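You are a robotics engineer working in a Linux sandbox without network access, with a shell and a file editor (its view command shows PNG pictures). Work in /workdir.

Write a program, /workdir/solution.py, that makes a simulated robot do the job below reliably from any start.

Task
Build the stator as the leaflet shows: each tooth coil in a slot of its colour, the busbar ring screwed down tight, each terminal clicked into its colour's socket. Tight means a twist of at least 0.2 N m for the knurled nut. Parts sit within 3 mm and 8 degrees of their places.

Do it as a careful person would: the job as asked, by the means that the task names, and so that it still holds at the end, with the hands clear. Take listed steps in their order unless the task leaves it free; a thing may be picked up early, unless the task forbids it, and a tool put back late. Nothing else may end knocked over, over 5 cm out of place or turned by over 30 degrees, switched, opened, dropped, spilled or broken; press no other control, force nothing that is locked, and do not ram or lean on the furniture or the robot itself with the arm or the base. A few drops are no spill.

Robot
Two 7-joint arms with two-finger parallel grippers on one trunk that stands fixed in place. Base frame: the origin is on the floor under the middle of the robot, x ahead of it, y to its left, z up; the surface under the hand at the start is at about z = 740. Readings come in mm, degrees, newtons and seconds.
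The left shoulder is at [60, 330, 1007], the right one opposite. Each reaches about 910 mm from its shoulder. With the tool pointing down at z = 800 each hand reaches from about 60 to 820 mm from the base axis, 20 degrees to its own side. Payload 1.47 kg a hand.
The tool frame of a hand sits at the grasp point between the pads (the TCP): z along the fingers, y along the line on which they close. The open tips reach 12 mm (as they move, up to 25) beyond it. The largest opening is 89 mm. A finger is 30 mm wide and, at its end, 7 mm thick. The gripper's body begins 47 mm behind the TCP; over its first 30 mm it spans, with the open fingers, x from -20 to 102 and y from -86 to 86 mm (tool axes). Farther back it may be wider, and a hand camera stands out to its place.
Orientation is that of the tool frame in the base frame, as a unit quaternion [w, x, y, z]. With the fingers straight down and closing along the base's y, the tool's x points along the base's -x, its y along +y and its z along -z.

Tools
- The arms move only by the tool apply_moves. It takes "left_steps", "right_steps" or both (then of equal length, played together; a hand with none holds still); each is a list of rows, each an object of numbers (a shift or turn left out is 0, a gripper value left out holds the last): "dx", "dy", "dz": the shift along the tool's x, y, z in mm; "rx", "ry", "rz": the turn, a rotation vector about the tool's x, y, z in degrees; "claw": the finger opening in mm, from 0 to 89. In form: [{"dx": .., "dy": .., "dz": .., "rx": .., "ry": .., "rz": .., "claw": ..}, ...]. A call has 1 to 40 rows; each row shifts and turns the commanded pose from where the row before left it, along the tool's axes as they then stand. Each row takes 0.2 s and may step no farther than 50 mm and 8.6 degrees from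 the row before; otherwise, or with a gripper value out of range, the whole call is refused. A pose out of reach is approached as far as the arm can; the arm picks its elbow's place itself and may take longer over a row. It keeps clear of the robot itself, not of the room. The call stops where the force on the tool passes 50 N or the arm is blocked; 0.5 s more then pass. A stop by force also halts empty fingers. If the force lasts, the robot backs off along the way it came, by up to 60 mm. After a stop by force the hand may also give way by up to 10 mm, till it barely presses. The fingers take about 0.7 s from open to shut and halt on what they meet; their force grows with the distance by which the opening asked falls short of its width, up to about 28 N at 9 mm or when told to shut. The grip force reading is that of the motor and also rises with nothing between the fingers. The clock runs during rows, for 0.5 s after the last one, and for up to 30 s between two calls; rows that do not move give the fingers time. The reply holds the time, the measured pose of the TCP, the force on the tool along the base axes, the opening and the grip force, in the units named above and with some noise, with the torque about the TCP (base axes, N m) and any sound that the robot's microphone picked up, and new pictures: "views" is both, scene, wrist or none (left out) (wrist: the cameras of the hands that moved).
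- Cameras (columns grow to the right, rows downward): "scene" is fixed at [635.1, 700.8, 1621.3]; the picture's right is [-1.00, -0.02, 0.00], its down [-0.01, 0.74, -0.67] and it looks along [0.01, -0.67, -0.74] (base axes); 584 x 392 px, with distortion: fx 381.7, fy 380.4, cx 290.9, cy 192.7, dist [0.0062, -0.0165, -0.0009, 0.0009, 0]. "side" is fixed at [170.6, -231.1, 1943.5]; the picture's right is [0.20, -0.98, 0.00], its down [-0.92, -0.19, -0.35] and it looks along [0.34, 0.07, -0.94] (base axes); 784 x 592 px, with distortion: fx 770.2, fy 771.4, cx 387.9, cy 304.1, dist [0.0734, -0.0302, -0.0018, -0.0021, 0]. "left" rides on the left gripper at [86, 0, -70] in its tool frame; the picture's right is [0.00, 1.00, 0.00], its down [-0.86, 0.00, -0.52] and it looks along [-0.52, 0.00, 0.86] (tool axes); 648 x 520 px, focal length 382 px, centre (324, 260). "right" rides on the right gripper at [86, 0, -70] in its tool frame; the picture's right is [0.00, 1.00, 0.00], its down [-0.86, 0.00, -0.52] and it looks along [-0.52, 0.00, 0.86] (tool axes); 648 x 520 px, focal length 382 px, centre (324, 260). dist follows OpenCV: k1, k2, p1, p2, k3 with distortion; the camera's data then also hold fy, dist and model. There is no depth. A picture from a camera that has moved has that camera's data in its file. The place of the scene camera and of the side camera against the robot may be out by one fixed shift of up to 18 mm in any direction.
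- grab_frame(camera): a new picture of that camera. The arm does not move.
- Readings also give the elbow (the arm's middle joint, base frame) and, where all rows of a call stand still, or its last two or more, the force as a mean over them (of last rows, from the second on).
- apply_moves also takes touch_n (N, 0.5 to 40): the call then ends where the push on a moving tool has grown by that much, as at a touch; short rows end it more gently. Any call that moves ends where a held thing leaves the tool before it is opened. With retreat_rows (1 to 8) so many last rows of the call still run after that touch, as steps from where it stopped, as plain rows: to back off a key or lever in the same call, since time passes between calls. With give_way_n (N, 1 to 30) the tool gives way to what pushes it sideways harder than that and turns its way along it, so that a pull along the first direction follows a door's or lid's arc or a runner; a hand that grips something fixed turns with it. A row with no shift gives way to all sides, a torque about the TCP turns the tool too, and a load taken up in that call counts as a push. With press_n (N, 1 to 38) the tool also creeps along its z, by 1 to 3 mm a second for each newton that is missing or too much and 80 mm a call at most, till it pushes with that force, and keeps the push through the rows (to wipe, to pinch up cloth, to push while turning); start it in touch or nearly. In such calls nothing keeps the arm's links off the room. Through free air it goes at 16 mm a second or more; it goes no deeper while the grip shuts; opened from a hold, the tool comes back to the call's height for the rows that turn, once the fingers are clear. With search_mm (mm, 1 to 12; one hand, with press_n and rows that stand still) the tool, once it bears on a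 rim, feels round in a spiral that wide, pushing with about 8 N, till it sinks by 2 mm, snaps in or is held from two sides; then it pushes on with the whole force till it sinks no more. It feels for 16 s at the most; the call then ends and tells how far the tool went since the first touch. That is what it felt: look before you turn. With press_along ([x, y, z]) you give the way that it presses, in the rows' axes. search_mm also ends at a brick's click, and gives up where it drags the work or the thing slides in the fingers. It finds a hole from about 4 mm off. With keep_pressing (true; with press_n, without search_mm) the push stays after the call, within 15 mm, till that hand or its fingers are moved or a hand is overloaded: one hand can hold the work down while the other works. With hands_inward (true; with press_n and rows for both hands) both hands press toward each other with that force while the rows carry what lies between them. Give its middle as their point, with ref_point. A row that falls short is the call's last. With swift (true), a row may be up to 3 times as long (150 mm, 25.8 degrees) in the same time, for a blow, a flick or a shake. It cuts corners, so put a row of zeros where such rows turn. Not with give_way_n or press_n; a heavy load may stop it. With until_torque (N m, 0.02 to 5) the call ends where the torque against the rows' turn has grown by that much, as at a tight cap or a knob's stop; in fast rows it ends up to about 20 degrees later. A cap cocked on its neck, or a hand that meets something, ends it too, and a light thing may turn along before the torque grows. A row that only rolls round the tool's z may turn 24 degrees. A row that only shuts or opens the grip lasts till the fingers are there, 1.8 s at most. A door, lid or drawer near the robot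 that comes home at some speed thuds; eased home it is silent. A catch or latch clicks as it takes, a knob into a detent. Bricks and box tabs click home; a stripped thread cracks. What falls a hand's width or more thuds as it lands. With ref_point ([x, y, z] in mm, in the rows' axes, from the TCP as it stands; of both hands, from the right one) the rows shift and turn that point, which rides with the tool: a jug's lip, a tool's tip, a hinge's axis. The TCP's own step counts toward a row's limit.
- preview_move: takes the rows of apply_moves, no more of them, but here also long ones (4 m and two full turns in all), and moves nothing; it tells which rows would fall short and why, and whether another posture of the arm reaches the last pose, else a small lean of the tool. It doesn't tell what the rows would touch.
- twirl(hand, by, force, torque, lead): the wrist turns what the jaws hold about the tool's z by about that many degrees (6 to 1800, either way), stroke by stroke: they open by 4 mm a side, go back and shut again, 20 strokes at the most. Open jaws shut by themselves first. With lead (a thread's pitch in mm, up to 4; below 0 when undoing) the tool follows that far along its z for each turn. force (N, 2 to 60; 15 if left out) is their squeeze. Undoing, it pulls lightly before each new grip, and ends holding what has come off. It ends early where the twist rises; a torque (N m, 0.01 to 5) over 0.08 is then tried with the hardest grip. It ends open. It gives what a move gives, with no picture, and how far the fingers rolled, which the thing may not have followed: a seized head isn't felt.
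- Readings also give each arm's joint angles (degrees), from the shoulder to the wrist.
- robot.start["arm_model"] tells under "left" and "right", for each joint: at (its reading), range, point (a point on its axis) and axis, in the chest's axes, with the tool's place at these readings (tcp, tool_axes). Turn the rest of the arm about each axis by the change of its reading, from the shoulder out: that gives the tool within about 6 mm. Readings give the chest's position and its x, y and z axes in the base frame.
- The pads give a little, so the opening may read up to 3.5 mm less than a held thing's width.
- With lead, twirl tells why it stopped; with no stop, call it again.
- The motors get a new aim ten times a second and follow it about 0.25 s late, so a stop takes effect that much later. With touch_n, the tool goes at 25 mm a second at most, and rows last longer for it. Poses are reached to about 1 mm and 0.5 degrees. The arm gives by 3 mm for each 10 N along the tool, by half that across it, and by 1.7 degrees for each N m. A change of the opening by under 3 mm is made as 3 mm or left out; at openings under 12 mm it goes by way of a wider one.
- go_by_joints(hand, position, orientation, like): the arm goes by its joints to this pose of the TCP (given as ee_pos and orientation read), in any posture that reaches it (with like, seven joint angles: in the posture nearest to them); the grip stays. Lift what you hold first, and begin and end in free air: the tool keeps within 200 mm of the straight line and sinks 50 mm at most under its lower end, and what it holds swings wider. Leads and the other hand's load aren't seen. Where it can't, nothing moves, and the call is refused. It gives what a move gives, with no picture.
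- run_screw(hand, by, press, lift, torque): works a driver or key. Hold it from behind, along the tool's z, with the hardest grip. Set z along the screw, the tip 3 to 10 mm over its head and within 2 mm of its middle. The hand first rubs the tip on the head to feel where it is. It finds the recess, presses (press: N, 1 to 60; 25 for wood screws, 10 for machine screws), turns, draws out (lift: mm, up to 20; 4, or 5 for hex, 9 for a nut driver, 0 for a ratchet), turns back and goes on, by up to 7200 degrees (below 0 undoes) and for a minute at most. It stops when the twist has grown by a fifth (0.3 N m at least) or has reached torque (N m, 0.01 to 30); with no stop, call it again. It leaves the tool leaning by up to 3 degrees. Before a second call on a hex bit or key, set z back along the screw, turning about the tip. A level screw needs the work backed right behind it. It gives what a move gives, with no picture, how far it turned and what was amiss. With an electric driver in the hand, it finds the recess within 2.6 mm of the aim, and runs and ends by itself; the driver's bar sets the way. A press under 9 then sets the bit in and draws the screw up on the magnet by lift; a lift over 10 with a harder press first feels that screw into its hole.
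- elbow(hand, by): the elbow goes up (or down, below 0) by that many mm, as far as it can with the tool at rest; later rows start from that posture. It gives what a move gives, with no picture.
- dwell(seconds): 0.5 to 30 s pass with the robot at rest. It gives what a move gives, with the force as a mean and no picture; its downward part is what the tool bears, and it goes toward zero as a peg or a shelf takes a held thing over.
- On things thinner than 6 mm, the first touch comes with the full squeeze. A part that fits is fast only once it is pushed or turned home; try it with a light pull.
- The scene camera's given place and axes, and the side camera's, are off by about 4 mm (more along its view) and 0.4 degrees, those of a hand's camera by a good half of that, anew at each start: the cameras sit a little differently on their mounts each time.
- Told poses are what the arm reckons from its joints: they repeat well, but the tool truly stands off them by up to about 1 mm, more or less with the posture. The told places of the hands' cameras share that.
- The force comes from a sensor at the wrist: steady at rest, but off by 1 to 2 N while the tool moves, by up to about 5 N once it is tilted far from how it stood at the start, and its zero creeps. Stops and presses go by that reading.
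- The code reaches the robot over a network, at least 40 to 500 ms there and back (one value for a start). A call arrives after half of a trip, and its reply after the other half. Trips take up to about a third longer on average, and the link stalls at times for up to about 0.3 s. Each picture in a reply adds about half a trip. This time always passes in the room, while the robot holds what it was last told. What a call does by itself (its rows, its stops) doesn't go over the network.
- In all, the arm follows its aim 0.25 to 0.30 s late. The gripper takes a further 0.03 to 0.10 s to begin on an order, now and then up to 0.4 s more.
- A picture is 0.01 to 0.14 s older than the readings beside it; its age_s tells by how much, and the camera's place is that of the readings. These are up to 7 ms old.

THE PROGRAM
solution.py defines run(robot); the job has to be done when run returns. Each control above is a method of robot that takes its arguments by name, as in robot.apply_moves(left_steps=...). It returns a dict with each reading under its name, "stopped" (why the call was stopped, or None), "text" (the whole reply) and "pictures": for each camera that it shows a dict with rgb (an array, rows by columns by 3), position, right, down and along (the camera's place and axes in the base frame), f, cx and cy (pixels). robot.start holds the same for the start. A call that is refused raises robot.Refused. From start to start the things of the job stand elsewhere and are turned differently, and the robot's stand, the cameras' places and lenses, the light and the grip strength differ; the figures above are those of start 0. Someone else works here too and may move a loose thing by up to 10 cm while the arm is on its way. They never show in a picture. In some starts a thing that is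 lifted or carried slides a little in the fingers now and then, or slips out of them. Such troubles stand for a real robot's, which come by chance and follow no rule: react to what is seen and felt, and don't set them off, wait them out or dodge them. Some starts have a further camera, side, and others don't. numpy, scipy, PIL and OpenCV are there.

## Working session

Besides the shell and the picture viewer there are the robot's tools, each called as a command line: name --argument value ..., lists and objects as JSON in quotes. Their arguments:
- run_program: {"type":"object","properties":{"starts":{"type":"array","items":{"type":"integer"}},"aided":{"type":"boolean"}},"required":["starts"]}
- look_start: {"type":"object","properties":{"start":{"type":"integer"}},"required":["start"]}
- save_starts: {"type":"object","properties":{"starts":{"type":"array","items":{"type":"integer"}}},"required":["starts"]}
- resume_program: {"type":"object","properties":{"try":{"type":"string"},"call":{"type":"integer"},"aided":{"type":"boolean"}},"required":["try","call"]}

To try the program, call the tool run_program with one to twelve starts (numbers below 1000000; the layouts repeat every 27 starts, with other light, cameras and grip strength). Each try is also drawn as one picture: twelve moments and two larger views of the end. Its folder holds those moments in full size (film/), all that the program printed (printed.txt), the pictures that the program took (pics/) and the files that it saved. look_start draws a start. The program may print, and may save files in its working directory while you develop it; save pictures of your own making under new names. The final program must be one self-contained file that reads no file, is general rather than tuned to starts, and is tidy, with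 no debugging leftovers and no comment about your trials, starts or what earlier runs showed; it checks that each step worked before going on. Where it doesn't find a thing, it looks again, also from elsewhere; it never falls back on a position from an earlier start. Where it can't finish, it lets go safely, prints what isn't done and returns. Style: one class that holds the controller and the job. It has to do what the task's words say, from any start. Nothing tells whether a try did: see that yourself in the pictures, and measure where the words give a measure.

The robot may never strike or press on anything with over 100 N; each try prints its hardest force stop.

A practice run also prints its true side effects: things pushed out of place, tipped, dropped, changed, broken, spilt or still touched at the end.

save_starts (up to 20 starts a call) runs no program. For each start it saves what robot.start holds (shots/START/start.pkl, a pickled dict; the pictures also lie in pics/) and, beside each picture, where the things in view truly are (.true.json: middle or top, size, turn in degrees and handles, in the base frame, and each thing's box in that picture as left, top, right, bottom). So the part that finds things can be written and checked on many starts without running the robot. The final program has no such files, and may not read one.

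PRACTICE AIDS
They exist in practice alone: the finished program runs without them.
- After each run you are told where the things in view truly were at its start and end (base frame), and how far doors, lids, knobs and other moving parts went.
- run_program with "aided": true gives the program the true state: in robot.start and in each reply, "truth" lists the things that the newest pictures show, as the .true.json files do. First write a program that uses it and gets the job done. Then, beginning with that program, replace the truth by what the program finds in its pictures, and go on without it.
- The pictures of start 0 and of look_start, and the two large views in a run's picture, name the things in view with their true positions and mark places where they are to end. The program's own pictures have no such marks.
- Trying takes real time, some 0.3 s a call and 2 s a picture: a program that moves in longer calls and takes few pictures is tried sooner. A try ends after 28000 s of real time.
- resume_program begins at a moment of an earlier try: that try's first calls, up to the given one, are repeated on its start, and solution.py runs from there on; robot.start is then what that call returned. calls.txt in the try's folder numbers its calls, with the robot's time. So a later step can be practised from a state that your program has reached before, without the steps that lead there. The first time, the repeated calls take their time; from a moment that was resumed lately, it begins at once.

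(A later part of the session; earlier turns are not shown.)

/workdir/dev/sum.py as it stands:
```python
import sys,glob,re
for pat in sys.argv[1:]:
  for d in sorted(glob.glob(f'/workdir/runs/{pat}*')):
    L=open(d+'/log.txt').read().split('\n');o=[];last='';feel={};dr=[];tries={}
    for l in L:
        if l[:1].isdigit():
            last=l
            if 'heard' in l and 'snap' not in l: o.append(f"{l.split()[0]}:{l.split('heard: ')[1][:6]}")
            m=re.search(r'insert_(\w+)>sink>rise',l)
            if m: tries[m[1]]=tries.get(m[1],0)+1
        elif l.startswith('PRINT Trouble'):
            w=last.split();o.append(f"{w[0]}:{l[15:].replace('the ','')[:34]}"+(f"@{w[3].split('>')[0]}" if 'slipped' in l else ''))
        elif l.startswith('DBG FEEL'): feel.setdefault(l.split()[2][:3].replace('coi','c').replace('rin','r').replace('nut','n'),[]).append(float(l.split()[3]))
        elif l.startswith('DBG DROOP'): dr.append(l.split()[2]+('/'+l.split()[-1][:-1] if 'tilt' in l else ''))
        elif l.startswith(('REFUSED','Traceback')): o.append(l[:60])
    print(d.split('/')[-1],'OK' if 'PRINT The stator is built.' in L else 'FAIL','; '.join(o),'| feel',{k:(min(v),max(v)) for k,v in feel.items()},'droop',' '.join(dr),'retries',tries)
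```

run_program --starts '[225,257,247,218,268,203,232,201,211,102]' --aided true

```text
start 225: the program ran to its end; ended at 1325 s after 489 calls; force stops 0; side effects: none; picture: runs/033_start225/film.png
truly, at the start (base frame, mm): red tooth coil middle [455.0, 234.0, 771.0], turned 49.0 degrees; yellow tooth coil middle [696.0, -163.0, 771.0], turned -160.0 degrees; blue tooth coil middle [583.0, 270.0, 771.0], turned -64.0 degrees; red tooth coil middle [708.0, 50.0, 771.0], turned 128.0 degrees; yellow tooth coil middle [516.0, 347.0, 771.0], turned -172.0 degrees; blue tooth coil middle [799.0, 495.0, 771.0], turned -171.0 degrees; red tooth coil middle [494.0, -114.0, 771.0], turned 56.0 degrees; yellow tooth coil middle [797.0, 386.0, 771.0], turned 21.0 degrees; blue tooth coil middle [590.0, -150.0, 771.0], turned 72.0 degrees; busbar ring middle [633.0, -405.0, 746.0], turned 72.0 degrees; knurled nut middle [549.0, 437.0, 747.0], turned -64.0 degrees; knurled nut middle [597.0, 570.0, 747.0], turned 177.0 degrees; red terminal middle [623.0, 423.0, 747.0], turned -144.0 degrees; yellow terminal middle [714.0, 445.0, 747.0], turned -91.0 degrees; blue terminal middle [577.0, 326.0, 747.0], turned 158.0 degrees; terminal holder middle [715.0, 310.0, 747.0], turned -90.0 degrees
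truly, at the end (base frame, mm): red tooth coil middle [627.0, 50.0, 785.0], turned 0.0 degrees; yellow tooth coil middle [588.0, 5.0, 785.0], turned -80.0 degrees; blue tooth coil middle [588.0, 96.0, 785.0], turned 79.0 degrees; red tooth coil middle [557.0, 10.0, 785.0], turned -119.0 degrees; yellow tooth coil middle [615.0, 79.0, 785.0], turned 40.0 degrees; blue tooth coil middle [616.0, 20.0, 785.0], turned -40.0 degrees; red tooth coil middle [557.0, 90.0, 785.0], turned 120.0 degrees; yellow tooth coil middle [536.0, 66.0, 785.0], turned 159.0 degrees; blue tooth coil middle [537.0, 34.0, 785.0], turned -161.0 degrees; busbar ring middle [593.0, 45.0, 822.0], turned -90.0 degrees; knurled nut middle [580.0, 140.0, 835.0], turned -158.0 degrees; knurled nut middle [580.0, -50.0, 835.0], turned 94.0 degrees; red terminal middle [652.0, 82.0, 835.0], turned 103.0 degrees; yellow terminal middle [652.0, 50.0, 835.0], turned 142.0 degrees; blue terminal middle [652.0, 18.0, 835.0], turned -75.0 degrees
The stator is built.
calls 489 t 1325 cpu 60 troubles 6

start 257: the program ran to its end; ended at 1102 s after 420 calls; force stops 0; side effects: none; picture: runs/033_start257/film.png
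truly, at the start (base frame, mm): red tooth coil middle [706.0, -36.0, 771.0], turned 155.0 degrees; yellow tooth coil middle [715.0, -184.0, 771.0], turned -87.0 degrees; blue tooth coil middle [584.0, 388.0, 771.0], turned -60.0 degrees; red tooth coil middle [408.0, -351.0, 771.0], turned -69.0 degrees; yellow tooth coil middle [491.0, 181.0, 771.0], turned 53.0 degrees; blue tooth coil middle [549.0, 212.0, 771.0], turned 176.0 degrees; red tooth coil middle [771.0, 41.0, 771.0], turned -133.0 degrees; yellow tooth coil middle [719.0, 297.0, 771.0], turned 144.0 degrees; blue tooth coil middle [545.0, -435.0, 771.0], turned 13.0 degrees; busbar ring middle [710.0, -360.0, 746.0], turned -79.0 degrees; knurled nut middle [850.0, 164.0, 747.0], turned 66.0 degrees; knurled nut middle [622.0, 165.0, 747.0], turned -164.0 degrees; red terminal middle [656.0, 236.0, 747.0], turned -107.0 degrees; yellow terminal middle [546.0, 80.0, 747.0], turned 105.0 degrees; blue terminal middle [420.0, 301.0, 747.0], turned -142.0 degrees; terminal holder middle [715.0, 160.0, 747.0], turned -90.0 degrees
truly, at the end (base frame, mm): red tooth coil middle [556.0, -60.0, 785.0], turned 120.0 degrees; yellow tooth coil middle [588.0, -145.0, 785.0], turned -79.0 degrees; blue tooth coil middle [537.0, -116.0, 785.0], turned -161.0 degrees; red tooth coil middle [557.0, -140.0, 785.0], turned -120.0 degrees; yellow tooth coil middle [536.0, -84.0, 785.0], turned 160.0 degrees; blue tooth coil middle [616.0, -130.0, 785.0], turned -39.0 degrees; red tooth coil middle [626.0, -99.0, 785.0], turned -1.0 degrees; yellow tooth coil middle [615.0, -70.0, 785.0], turned 39.0 degrees; blue tooth coil middle [589.0, -54.0, 785.0], turned 81.0 degrees; busbar ring middle [594.0, -105.0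, 822.0], turned -90.0 degrees; knurled nut middle [580.0, -200.0, 835.0], turned -45.0 degrees; knurled nut middle [580.0, -10.0, 835.0], turned 166.0 degrees; red terminal middle [653.0, -68.0, 835.0], turned 88.0 degrees; yellow terminal middle [653.0, -100.0, 835.0], turned 120.0 degrees; blue terminal middle [653.0, -132.0, 835.0], turned 89.0 degrees
The stator is built.
calls 420 t 1102 cpu 28 troubles 0

start 247: the program ran to its end; ended at 1158 s after 453 calls; force stops 0; side effects: none; picture: runs/033_start247/film.png
truly, at the start (base frame, mm): red tooth coil middle [619.0, 301.0, 771.0], turned 149.0 degrees; yellow tooth coil middle [562.0, -100.0, 771.0], turned -59.0 degrees; blue tooth coil middle [739.0, 178.0, 771.0], turned -74.0 degrees; red tooth coil middle [680.0, -96.0, 771.0], turned 173.0 degrees; yellow tooth coil middle [563.0, 542.0, 771.0], turned 3.0 degrees; blue tooth coil middle [849.0, 385.0, 771.0], turned -86.0 degrees; red tooth coil middle [629.0, -60.0, 771.0], turned 99.0 degrees; yellow tooth coil middle [611.0, 398.0, 771.0], turned -2.0 degrees; blue tooth coil middle [746.0, -15.0, 771.0], turned 103.0 degrees; busbar ring middle [720.0, -268.0, 746.0], turned 154.0 degrees; knurled nut middle [571.0, 492.0, 747.0], turned 174.0 degrees; knurled nut middle [536.0, 363.0, 747.0], turned 23.0 degrees; red terminal middle [721.0, 59.0, 747.0], turned 101.0 degrees; yellow terminal middle [366.0, 428.0, 747.0], turned 177.0 degrees; blue terminal middle [758.0, 487.0, 747.0], turned 175.0 degrees
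truly, at the end (base frame, mm): red tooth coil middle [557.0, 140.0, 785.0], turned 120.0 degrees; yellow tooth coil middle [588.0, 54.0, 785.0], turned -79.0 degrees; blue tooth coil middle [536.0, 84.0, 785.0], turned -159.0 degrees; red tooth coil middle [626.0, 100.0, 785.0], turned 0.0 degrees; yellow tooth coil middle [536.0, 116.0, 785.0], turned 159.0 degrees; blue tooth coil middle [615.0, 70.0, 785.0], turned -40.0 degrees; red tooth coil middle [557.0, 60.0, 785.0], turned -120.0 degrees; yellow tooth coil middle [616.0, 130.0, 785.0], turned 40.0 degrees; blue tooth coil middle [588.0, 146.0, 785.0], turned 80.0 degrees; busbar ring middle [593.0, 95.0, 822.0], turned -90.0 degrees; knurled nut middle [580.0, 0.0, 835.0], turned 108.0 degrees; knurled nut middle [580.0, 190.0, 835.0], turned -15.0 degrees; red terminal middle [652.0, 132.0, 835.0], turned -139.0 degrees; yellow terminal middle [652.0, 100.0, 835.0], turned 164.0 degrees; blue terminal middle [652.0, 68.0, 835.0], turned 166.0 degrees
The stator is built.
calls 453 t 1158 cpu 33 troubles 2

start 218: the program ran to its end; ended at 1224 s after 421 calls; force stops 0; side effects: none; picture: runs/033_start218/film.png
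truly, at the start (base frame, mm): red tooth coil middle [599.0, 329.0, 771.0], turned -85.0 degrees; yellow tooth coil middle [612.0, -544.0, 771.0], turned -42.0 degrees; blue tooth coil middle [421.0, 93.0, 771.0], turned 52.0 degrees; red tooth coil middle [565.0, -324.0, 771.0], turned -166.0 degrees; yellow tooth coil middle [560.0, 246.0, 771.0], turned -150.0 degrees; blue tooth coil middle [602.0, 436.0, 771.0], turned -82.0 degrees; red tooth coil middle [779.0, 345.0, 771.0], turned -141.0 degrees; yellow tooth coil middle [618.0, 87.0, 771.0], turned 62.0 degrees; blue tooth coil middle [496.0, -242.0, 771.0], turned -75.0 degrees; busbar ring middle [687.0, -352.0, 746.0], turned 84.0 degrees; knurled nut middle [712.0, 38.0, 747.0], turned 172.0 degrees; knurled nut middle [741.0, 261.0, 747.0], turned -36.0 degrees; red terminal middle [592.0, 193.0, 747.0], turned -128.0 degrees; yellow terminal middle [658.0, 327.0, 747.0], turned 119.0 degrees; blue terminal middle [777.0, 199.0, 747.0], turned 135.0 degrees; terminal holder middle [715.0, 160.0, 747.0], turned -90.0 degrees
truly, at the end (base frame, mm): red tooth coil middle [557.0, -140.0, 785.0], turned -120.0 degrees; yellow tooth coil middle [588.0, -146.0, 785.0], turned -80.0 degrees; blue tooth coil middle [588.0, -54.0, 785.0], turned 80.0 degrees; red tooth coil middle [557.0, -60.0, 785.0], turned 121.0 degrees; yellow tooth coil middle [616.0, -70.0, 785.0], turned 40.0 degrees; blue tooth coil middle [537.0, -116.0, 785.0], turned -160.0 degrees; red tooth coil middle [626.0, -100.0, 785.0], turned 0.0 degrees; yellow tooth coil middle [536.0, -84.0, 785.0], turned 160.0 degrees; blue tooth coil middle [616.0, -129.0, 785.0], turned -41.0 degrees; busbar ring middle [593.0, -106.0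, 822.0], turned -90.0 degrees; knurled nut middle [580.0, -200.0, 835.0], turned 102.0 degrees; knurled nut middle [580.0, -10.0, 835.0], turned -154.0 degrees; red terminal middle [652.0, -68.0, 835.0], turned 89.0 degrees; yellow terminal middle [652.0, -100.0, 835.0], turned 128.0 degrees; blue terminal middle [653.0, -132.0, 835.0], turned -73.0 degrees
The stator is built.
calls 421 t 1224 cpu 34 troubles 0

start 268: the program ran to its end; ended at 1372 s after 446 calls; force stops 0; side effects: none; picture: runs/033_start268/film.png
truly, at the start (base frame, mm): red tooth coil middle [584.0, 283.0, 771.0], turned 61.0 degrees; yellow tooth coil middle [549.0, -304.0, 771.0], turned -82.0 degrees; blue tooth coil middle [500.0, 404.0, 771.0], turned -33.0 degrees; red tooth coil middle [637.0, -284.0, 771.0], turned 155.0 degrees; yellow tooth coil middle [686.0, 145.0, 771.0], turned 24.0 degrees; blue tooth coil middle [653.0, 219.0, 771.0], turned 8.0 degrees; red tooth coil middle [593.0, 85.0, 771.0], turned -139.0 degrees; yellow tooth coil middle [853.0, 223.0, 771.0], turned 118.0 degrees; blue tooth coil middle [512.0, -457.0, 771.0], turned -168.0 degrees; busbar ring middle [757.0, -405.0, 746.0], turned -85.0 degrees; knurled nut middle [480.0, 74.0, 747.0], turned -99.0 degrees; knurled nut middle [734.0, 262.0, 747.0], turned -132.0 degrees; red terminal middle [738.0, 344.0, 747.0], turned -151.0 degrees; yellow terminal middle [811.0, -18.0, 747.0], turned 2.0 degrees; blue terminal middle [596.0, 201.0, 747.0], turned -58.0 degrees; terminal holder middle [765.0, 160.0, 747.0], turned -90.0 degrees
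truly, at the end (base frame, mm): red tooth coil middle [676.0, -100.0, 785.0], turned 0.0 degrees; yellow tooth coil middle [638.0, -145.0, 785.0], turned -81.0 degrees; blue tooth coil middle [587.0, -115.0, 785.0], turned -160.0 degrees; red tooth coil middle [607.0, -60.0, 785.0], turned 119.0 degrees; yellow tooth coil middle [665.0, -70.0, 785.0], turned 40.0 degrees; blue tooth coil middle [638.0, -54.0, 785.0], turned 80.0 degrees; red tooth coil middle [607.0, -140.0, 785.0], turned -119.0 degrees; yellow tooth coil middle [587.0, -84.0, 785.0], turned 161.0 degrees; blue tooth coil middle [666.0, -129.0, 785.0], turned -40.0 degrees; busbar ring middle [643.0, -105.0, 822.0], turned -90.0 degrees; knurled nut middle [630.0, -10.0, 835.0], turned -125.0 degrees; knurled nut middle [630.0, -200.0, 835.0], turned 180.0 degrees; red terminal middle [702.0, -68.0, 835.0], turned 109.0 degrees; yellow terminal middle [702.0, -100.0, 835.0], turned 132.0 degrees; blue terminal middle [702.0, -132.0, 835.0], turned 105.0 degrees
The stator is built.
calls 446 t 1372 cpu 42 troubles 2

start 203: the program ran to its end; ended at 1364 s after 476 calls; force stops 0; side effects: none; picture: runs/033_start203/film.png
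truly, at the start (base frame, mm): red tooth coil middle [706.0, -36.0, 771.0], turned 155.0 degrees; yellow tooth coil middle [715.0, -184.0, 771.0], turned -87.0 degrees; blue tooth coil middle [584.0, 388.0, 771.0], turned -60.0 degrees; red tooth coil middle [408.0, -351.0, 771.0], turned -69.0 degrees; yellow tooth coil middle [491.0, 181.0, 771.0], turned 53.0 degrees; blue tooth coil middle [549.0, 212.0, 771.0], turned 176.0 degrees; red tooth coil middle [771.0, 41.0, 771.0], turned -133.0 degrees; yellow tooth coil middle [719.0, 297.0, 771.0], turned 144.0 degrees; blue tooth coil middle [545.0, -435.0, 771.0], turned 13.0 degrees; busbar ring middle [710.0, -360.0, 746.0], turned -79.0 degrees; knurled nut middle [850.0, 164.0, 747.0], turned 66.0 degrees; knurled nut middle [622.0, 165.0, 747.0], turned -164.0 degrees; red terminal middle [656.0, 236.0, 747.0], turned -107.0 degrees; yellow terminal middle [546.0, 80.0, 747.0], turned 105.0 degrees; blue terminal middle [420.0, 301.0, 747.0], turned -142.0 degrees
truly, at the end (base frame, mm): red tooth coil middle [557.0, -60.0, 785.0], turned 121.0 degrees; yellow tooth coil middle [588.0, -145.0, 785.0], turned -80.0 degrees; blue tooth coil middle [537.0, -116.0, 785.0], turned -160.0 degrees; red tooth coil middle [557.0, -140.0, 785.0], turned -119.0 degrees; yellow tooth coil middle [615.0, -70.0, 785.0], turned 40.0 degrees; blue tooth coil middle [616.0, -129.0, 785.0], turned -40.0 degrees; red tooth coil middle [626.0, -100.0, 785.0], turned 0.0 degrees; yellow tooth coil middle [536.0, -84.0, 785.0], turned 159.0 degrees; blue tooth coil middle [589.0, -54.0, 785.0], turned 81.0 degrees; busbar ring middle [593.0, -104.0, 822.0], turned -90.0 degrees; knurled nut middle [580.0, -200.0, 835.0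], turned -52.0 degrees; knurled nut middle [580.0, -10.0, 835.0], turned 161.0 degrees; red terminal middle [652.0, -67.0, 835.0], turned 91.0 degrees; yellow terminal middle [652.0, -99.0, 835.0], turned 119.0 degrees; blue terminal middle [652.0, -131.0, 835.0], turned -163.0 degrees
The stator is built.
calls 476 t 1363 cpu 42 troubles 4

start 232: the program ran to its end; ended at 1136 s after 373 calls; force stops 0; side effects: none; picture: runs/033_start232/film.png
truly, at the start (base frame, mm): red tooth coil middle [737.0, 228.0, 771.0], turned 165.0 degrees; yellow tooth coil middle [394.0, 47.0, 771.0], turned 53.0 degrees; blue tooth coil middle [388.0, 242.0, 771.0], turned 57.0 degrees; red tooth coil middle [553.0, -111.0, 771.0], turned -89.0 degrees; yellow tooth coil middle [615.0, 590.0, 771.0], turned -86.0 degrees; blue tooth coil middle [503.0, 556.0, 771.0], turned 19.0 degrees; red tooth coil middle [733.0, 49.0, 771.0], turned -77.0 degrees; yellow tooth coil middle [876.0, 420.0, 771.0], turned -27.0 degrees; blue tooth coil middle [764.0, -29.0, 771.0], turned -31.0 degrees; busbar ring middle [703.0, -205.0, 746.0], turned -88.0 degrees; knurled nut middle [555.0, 307.0, 747.0], turned 53.0 degrees; knurled nut middle [469.0, 492.0, 747.0], turned -114.0 degrees; red terminal middle [643.0, 295.0, 747.0], turned -69.0 degrees; yellow terminal middle [446.0, 290.0, 747.0], turned 155.0 degrees; blue terminal middle [811.0, 381.0, 747.0], turned -34.0 degrees
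truly, at the end (base frame, mm): red tooth coil middle [557.0, 140.0, 785.0], turned 121.0 degrees; yellow tooth coil middle [616.0, 130.0, 785.0], turned 40.0 degrees; blue tooth coil middle [588.0, 145.0, 785.0], turned 81.0 degrees; red tooth coil middle [557.0, 60.0, 785.0], turned -119.0 degrees; yellow tooth coil middle [589.0, 54.0, 785.0], turned -80.0 degrees; blue tooth coil middle [536.0, 84.0, 785.0], turned -159.0 degrees; red tooth coil middle [626.0, 100.0, 785.0], turned -1.0 degrees; yellow tooth coil middle [537.0, 116.0, 785.0], turned 160.0 degrees; blue tooth coil middle [616.0, 70.0, 785.0], turned -40.0 degrees; busbar ring middle [594.0, 96.0, 822.0], turned -90.0 degrees; knurled nut middle [580.0, 190.0, 835.0], turned 13.0 degrees; knurled nut middle [580.0, 0.0, 835.0], turned 174.0 degrees; red terminal middle [653.0, 133.0, 835.0], turned 91.0 degrees; yellow terminal middle [653.0, 101.0, 835.0], turned 41.0 degrees; blue terminal middle [653.0, 69.0, 835.0], turned -121.0 degrees
The stator is built.
calls 373 t 1136 cpu 22 troubles 0

start 201: the program ran to its end; ended at 1301 s after 481 calls; force stops 0; side effects: none; picture: runs/033_start201/film.png
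truly, at the start (base frame, mm): red tooth coil middle [555.0, 211.0, 771.0], turned 90.0 degrees; yellow tooth coil middle [483.0, -173.0, 771.0], turned -177.0 degrees; blue tooth coil middle [561.0, 281.0, 771.0], turned 138.0 degrees; red tooth coil middle [490.0, -264.0, 771.0], turned -55.0 degrees; yellow tooth coil middle [683.0, 504.0, 771.0], turned -68.0 degrees; blue tooth coil middle [714.0, 199.0, 771.0], turned -44.0 degrees; red tooth coil middle [602.0, 383.0, 771.0], turned -146.0 degrees; yellow tooth coil middle [513.0, 502.0, 771.0], turned -42.0 degrees; blue tooth coil middle [490.0, -116.0, 771.0], turned 135.0 degrees; busbar ring middle [691.0, -127.0, 746.0], turned 85.0 degrees; knurled nut middle [377.0, 157.0, 747.0], turned -104.0 degrees; knurled nut middle [786.0, 162.0, 747.0], turned 143.0 degrees; red terminal middle [634.0, 205.0, 747.0], turned -117.0 degrees; yellow terminal middle [749.0, 103.0, 747.0], turned -142.0 degrees; blue terminal middle [691.0, 426.0, 747.0], turned -144.0 degrees
truly, at the end (base frame, mm): red tooth coil middle [557.0, 90.0, 785.0], turned 122.0 degrees; yellow tooth coil middle [537.0, 66.0, 785.0], turned 160.0 degrees; blue tooth coil middle [588.0, 95.0, 785.0], turned 80.0 degrees; red tooth coil middle [627.0, 50.0, 785.0], turned 0.0 degrees; yellow tooth coil middle [588.0, 4.0, 785.0], turned -79.0 degrees; blue tooth coil middle [616.0, 20.0, 785.0], turned -39.0 degrees; red tooth coil middle [557.0, 10.0, 785.0], turned -120.0 degrees; yellow tooth coil middle [616.0, 79.0, 785.0], turned 42.0 degrees; blue tooth coil middle [537.0, 34.0, 785.0], turned -160.0 degrees; busbar ring middle [593.0, 45.0, 822.0], turned -90.0 degrees; knurled nut middle [580.0, -50.0, 835.0], turned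 -158.0 degrees; knurled nut middle [580.0, 140.0, 835.0], turned 136.0 degrees; red terminal middle [652.0, 82.0, 835.0], turned -20.0 degrees; yellow terminal middle [652.0, 50.0, 835.0], turned 62.0 degrees; blue terminal middle [652.0, 18.0, 835.0], turned -106.0 degrees
The stator is built.
calls 481 t 1300 cpu 39 troubles 5

start 211: the program ran to its end; ended at 1102 s after 366 calls; force stops 0; side effects: none; picture: runs/033_start211/film.png
truly, at the start (base frame, mm): red tooth coil middle [662.0, 187.0, 771.0], turned 138.0 degrees; yellow tooth coil middle [584.0, -123.0, 771.0], turned 113.0 degrees; blue tooth coil middle [433.0, 174.0, 771.0], turned -17.0 degrees; red tooth coil middle [486.0, -308.0, 771.0], turned 60.0 degrees; yellow tooth coil middle [440.0, 287.0, 771.0], turned -180.0 degrees; blue tooth coil middle [561.0, 378.0, 771.0], turned -148.0 degrees; red tooth coil middle [648.0, 521.0, 771.0], turned 19.0 degrees; yellow tooth coil middle [650.0, 469.0, 771.0], turned 84.0 degrees; blue tooth coil middle [416.0, -55.0, 771.0], turned -40.0 degrees; busbar ring middle [825.0, -285.0, 746.0], turned 107.0 degrees; knurled nut middle [606.0, 315.0, 747.0], turned 14.0 degrees; knurled nut middle [786.0, 404.0, 747.0], turned 53.0 degrees; red terminal middle [427.0, 114.0, 747.0], turned -135.0 degrees; yellow terminal middle [586.0, 234.0, 747.0], turned -21.0 degrees; blue terminal middle [735.0, 438.0, 747.0], turned 78.0 degrees; terminal holder middle [715.0, 310.0, 747.0], turned -90.0 degrees
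truly, at the end (base frame, mm): red tooth coil middle [627.0, 50.0, 785.0], turned 1.0 degrees; yellow tooth coil middle [537.0, 66.0, 785.0], turned 161.0 degrees; blue tooth coil middle [588.0, 95.0, 785.0], turned 79.0 degrees; red tooth coil middle [557.0, 90.0, 785.0], turned 121.0 degrees; yellow tooth coil middle [589.0, 5.0, 785.0], turned -82.0 degrees; blue tooth coil middle [536.0, 35.0, 785.0], turned -158.0 degrees; red tooth coil middle [557.0, 10.0, 785.0], turned -119.0 degrees; yellow tooth coil middle [616.0, 79.0, 785.0], turned 42.0 degrees; blue tooth coil middle [616.0, 20.0, 785.0], turned -40.0 degrees; busbar ring middle [594.0, 45.0, 822.0], turned -90.0 degrees; knurled nut middle [580.0, 140.0, 835.0], turned -21.0 degrees; knurled nut middle [580.0, -50.0, 835.0], turned -4.0 degrees; red terminal middle [653.0, 82.0, 835.0], turned 92.0 degrees; yellow terminal middle [653.0, 50.0, 835.0], turned 171.0 degrees; blue terminal middle [653.0, 18.0, 835.0], turned -119.0 degrees
The stator is built.
calls 366 t 1102 cpu 27 troubles 1

start 102: the program ran to its end; ended at 1202 s after 478 calls; force stops 0; side effects: none; picture: runs/033_start102/film.png
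truly, at the start (base frame, mm): red tooth coil middle [635.0, 281.0, 771.0], turned -37.0 degrees; yellow tooth coil middle [565.0, -95.0, 771.0], turned 15.0 degrees; blue tooth coil middle [597.0, 633.0, 771.0], turned 69.0 degrees; red tooth coil middle [618.0, -251.0, 771.0], turned 84.0 degrees; yellow tooth coil middle [540.0, 536.0, 771.0], turned -120.0 degrees; blue tooth coil middle [499.0, 395.0, 771.0], turned -4.0 degrees; red tooth coil middle [762.0, 4.0, 771.0], turned -115.0 degrees; yellow tooth coil middle [779.0, 126.0, 771.0], turned -89.0 degrees; blue tooth coil middle [624.0, -74.0, 771.0], turned 130.0 degrees; busbar ring middle [799.0, -284.0, 746.0], turned 45.0 degrees; knurled nut middle [651.0, 431.0, 747.0], turned 92.0 degrees; knurled nut middle [505.0, 481.0, 747.0], turned -19.0 degrees; red terminal middle [725.0, 102.0, 747.0], turned 2.0 degrees; yellow terminal middle [719.0, 489.0, 747.0], turned -152.0 degrees; blue terminal middle [741.0, 198.0, 747.0], turned -136.0 degrees
truly, at the end (base frame, mm): red tooth coil middle [557.0, 60.0, 785.0], turned -120.0 degrees; yellow tooth coil middle [615.0, 130.0, 785.0], turned 38.0 degrees; blue tooth coil middle [616.0, 71.0, 785.0], turned -42.0 degrees; red tooth coil middle [557.0, 140.0, 785.0], turned 120.0 degrees; yellow tooth coil middle [588.0, 55.0, 785.0], turned -80.0 degrees; blue tooth coil middle [588.0, 146.0, 785.0], turned 80.0 degrees; red tooth coil middle [626.0, 100.0, 785.0], turned 0.0 degrees; yellow tooth coil middle [537.0, 116.0, 785.0], turned 161.0 degrees; blue tooth coil middle [537.0, 84.0, 785.0], turned -160.0 degrees; busbar ring middle [593.0, 96.0, 822.0], turned -90.0 degrees; knurled nut middle [580.0, 190.0, 835.0], turned 40.0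 degrees; knurled nut middle [580.0, 0.0, 835.0], turned -89.0 degrees; red terminal middle [652.0, 133.0, 835.0], turned 79.0 degrees; yellow terminal middle [652.0, 101.0, 835.0], turned 80.0 degrees; blue terminal middle [652.0, 69.0, 835.0], turned -134.0 degrees
The stator is built.
calls 478 t 1202 cpu 36 troubles 2
```

```bash
cd /workdir && python3 dev/sum.py 033 | cut -c1-220 | head -80; wc -l src/*.py
```

```text
033_start102 OK 162:coil slipped out of fingers@carry_over; 292:ring slipped out of fingers@carry_over | feel {'rim': (0.4, 1.1), 'c': (-0.3, -0.1), 'r': (-0.3, -0.3), 'n': (-0.2, -0.1)} droop -5/1 0/0 -10/0 retries {'co
033_start201 OK 150:coil slipped out of fingers@carry_over; 214:coil slipped out of fingers@pick; 228:coil slipped out of fingers@carry_over; 262:coil slipped out of fingers@carry_over; 444:terminal slipped out of finger
033_start203 OK 115:coil slipped out of fingers@carry_over; 130:coil slipped out of fingers@carry_over; 189:coil slipped out of fingers@carry_over; 303:ring slipped out of fingers@carry_over | feel {'rim': (0.8, 0.9), 'c
033_start211 OK 229:ring does not lie as it was last s | feel {'rim': (-1.0, 0.3), 'c': (-0.2, 0.3), 'r': (0.1, 0.1), 'n': (-0.1, 0.2)} droop 0/1 -5/0 -10/0 retries {}
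033_start218 OK  | feel {'rim': (0.0, 0.8), 'c': (-0.4, 0.2), 'r': (-0.2, -0.2), 'n': (-0.3, 0.1)} droop -5/0 0/0 -15/0 retries {'coil': 3, 'terminal': 5}
033_start225 OK 160:chosen grip does not reach coil; 280:nut does not lie as it was last se; 332:nut does not lie as it was last se; 340:nut does not lie as it was last se; 346:nut does not lie as it was last se; 353:nut
033_start232 OK  | feel {'rim': (0.7, 0.8), 'c': (-0.5, -0.1), 'r': (-0.3, -0.3), 'n': (-0.6, -0.2)} droop 0/1 0/0 -5/0 retries {'coil': 3, 'terminal': 1}
033_start247 OK 345:fingers did not get a proper hold ; 428:terminal slipped out of fingers@carry_over | feel {'rim': (0.4, 0.4), 'c': (-0.2, 0.1), 'r': (-0.1, -0.1), 'n': (-0.2, -0.0)} droop 0/3 0/1 -15/0 retries {'coil
033_start257 OK  | feel {'rim': (-1.1, 0.2), 'c': (-0.3, 0.4), 'r': (0.1, 0.1), 'n': (-0.1, 0.3)} droop -5/1 -5/0 -10/1 retries {'coil': 4, 'ring': 1, 'nut': 2, 'terminal': 6}
033_start268 OK 128:coil does not lie as it was last s; 133:coil does not lie as it was last s | feel {'rim': (0.4, 0.9), 'c': (-0.4, 0.1), 'r': (-0.3, -0.3), 'n': (-0.1, -0.0)} droop -5/0 0/2 -10/0 retries {'coil': 2}
  156 src/00_head.py
  174 src/10_arm.py
  185 src/20_move.py
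  323 src/30_see.py
  190 src/40_find.py
  258 src/50_plan.py
  347 src/60_job.py
 1633 total
```

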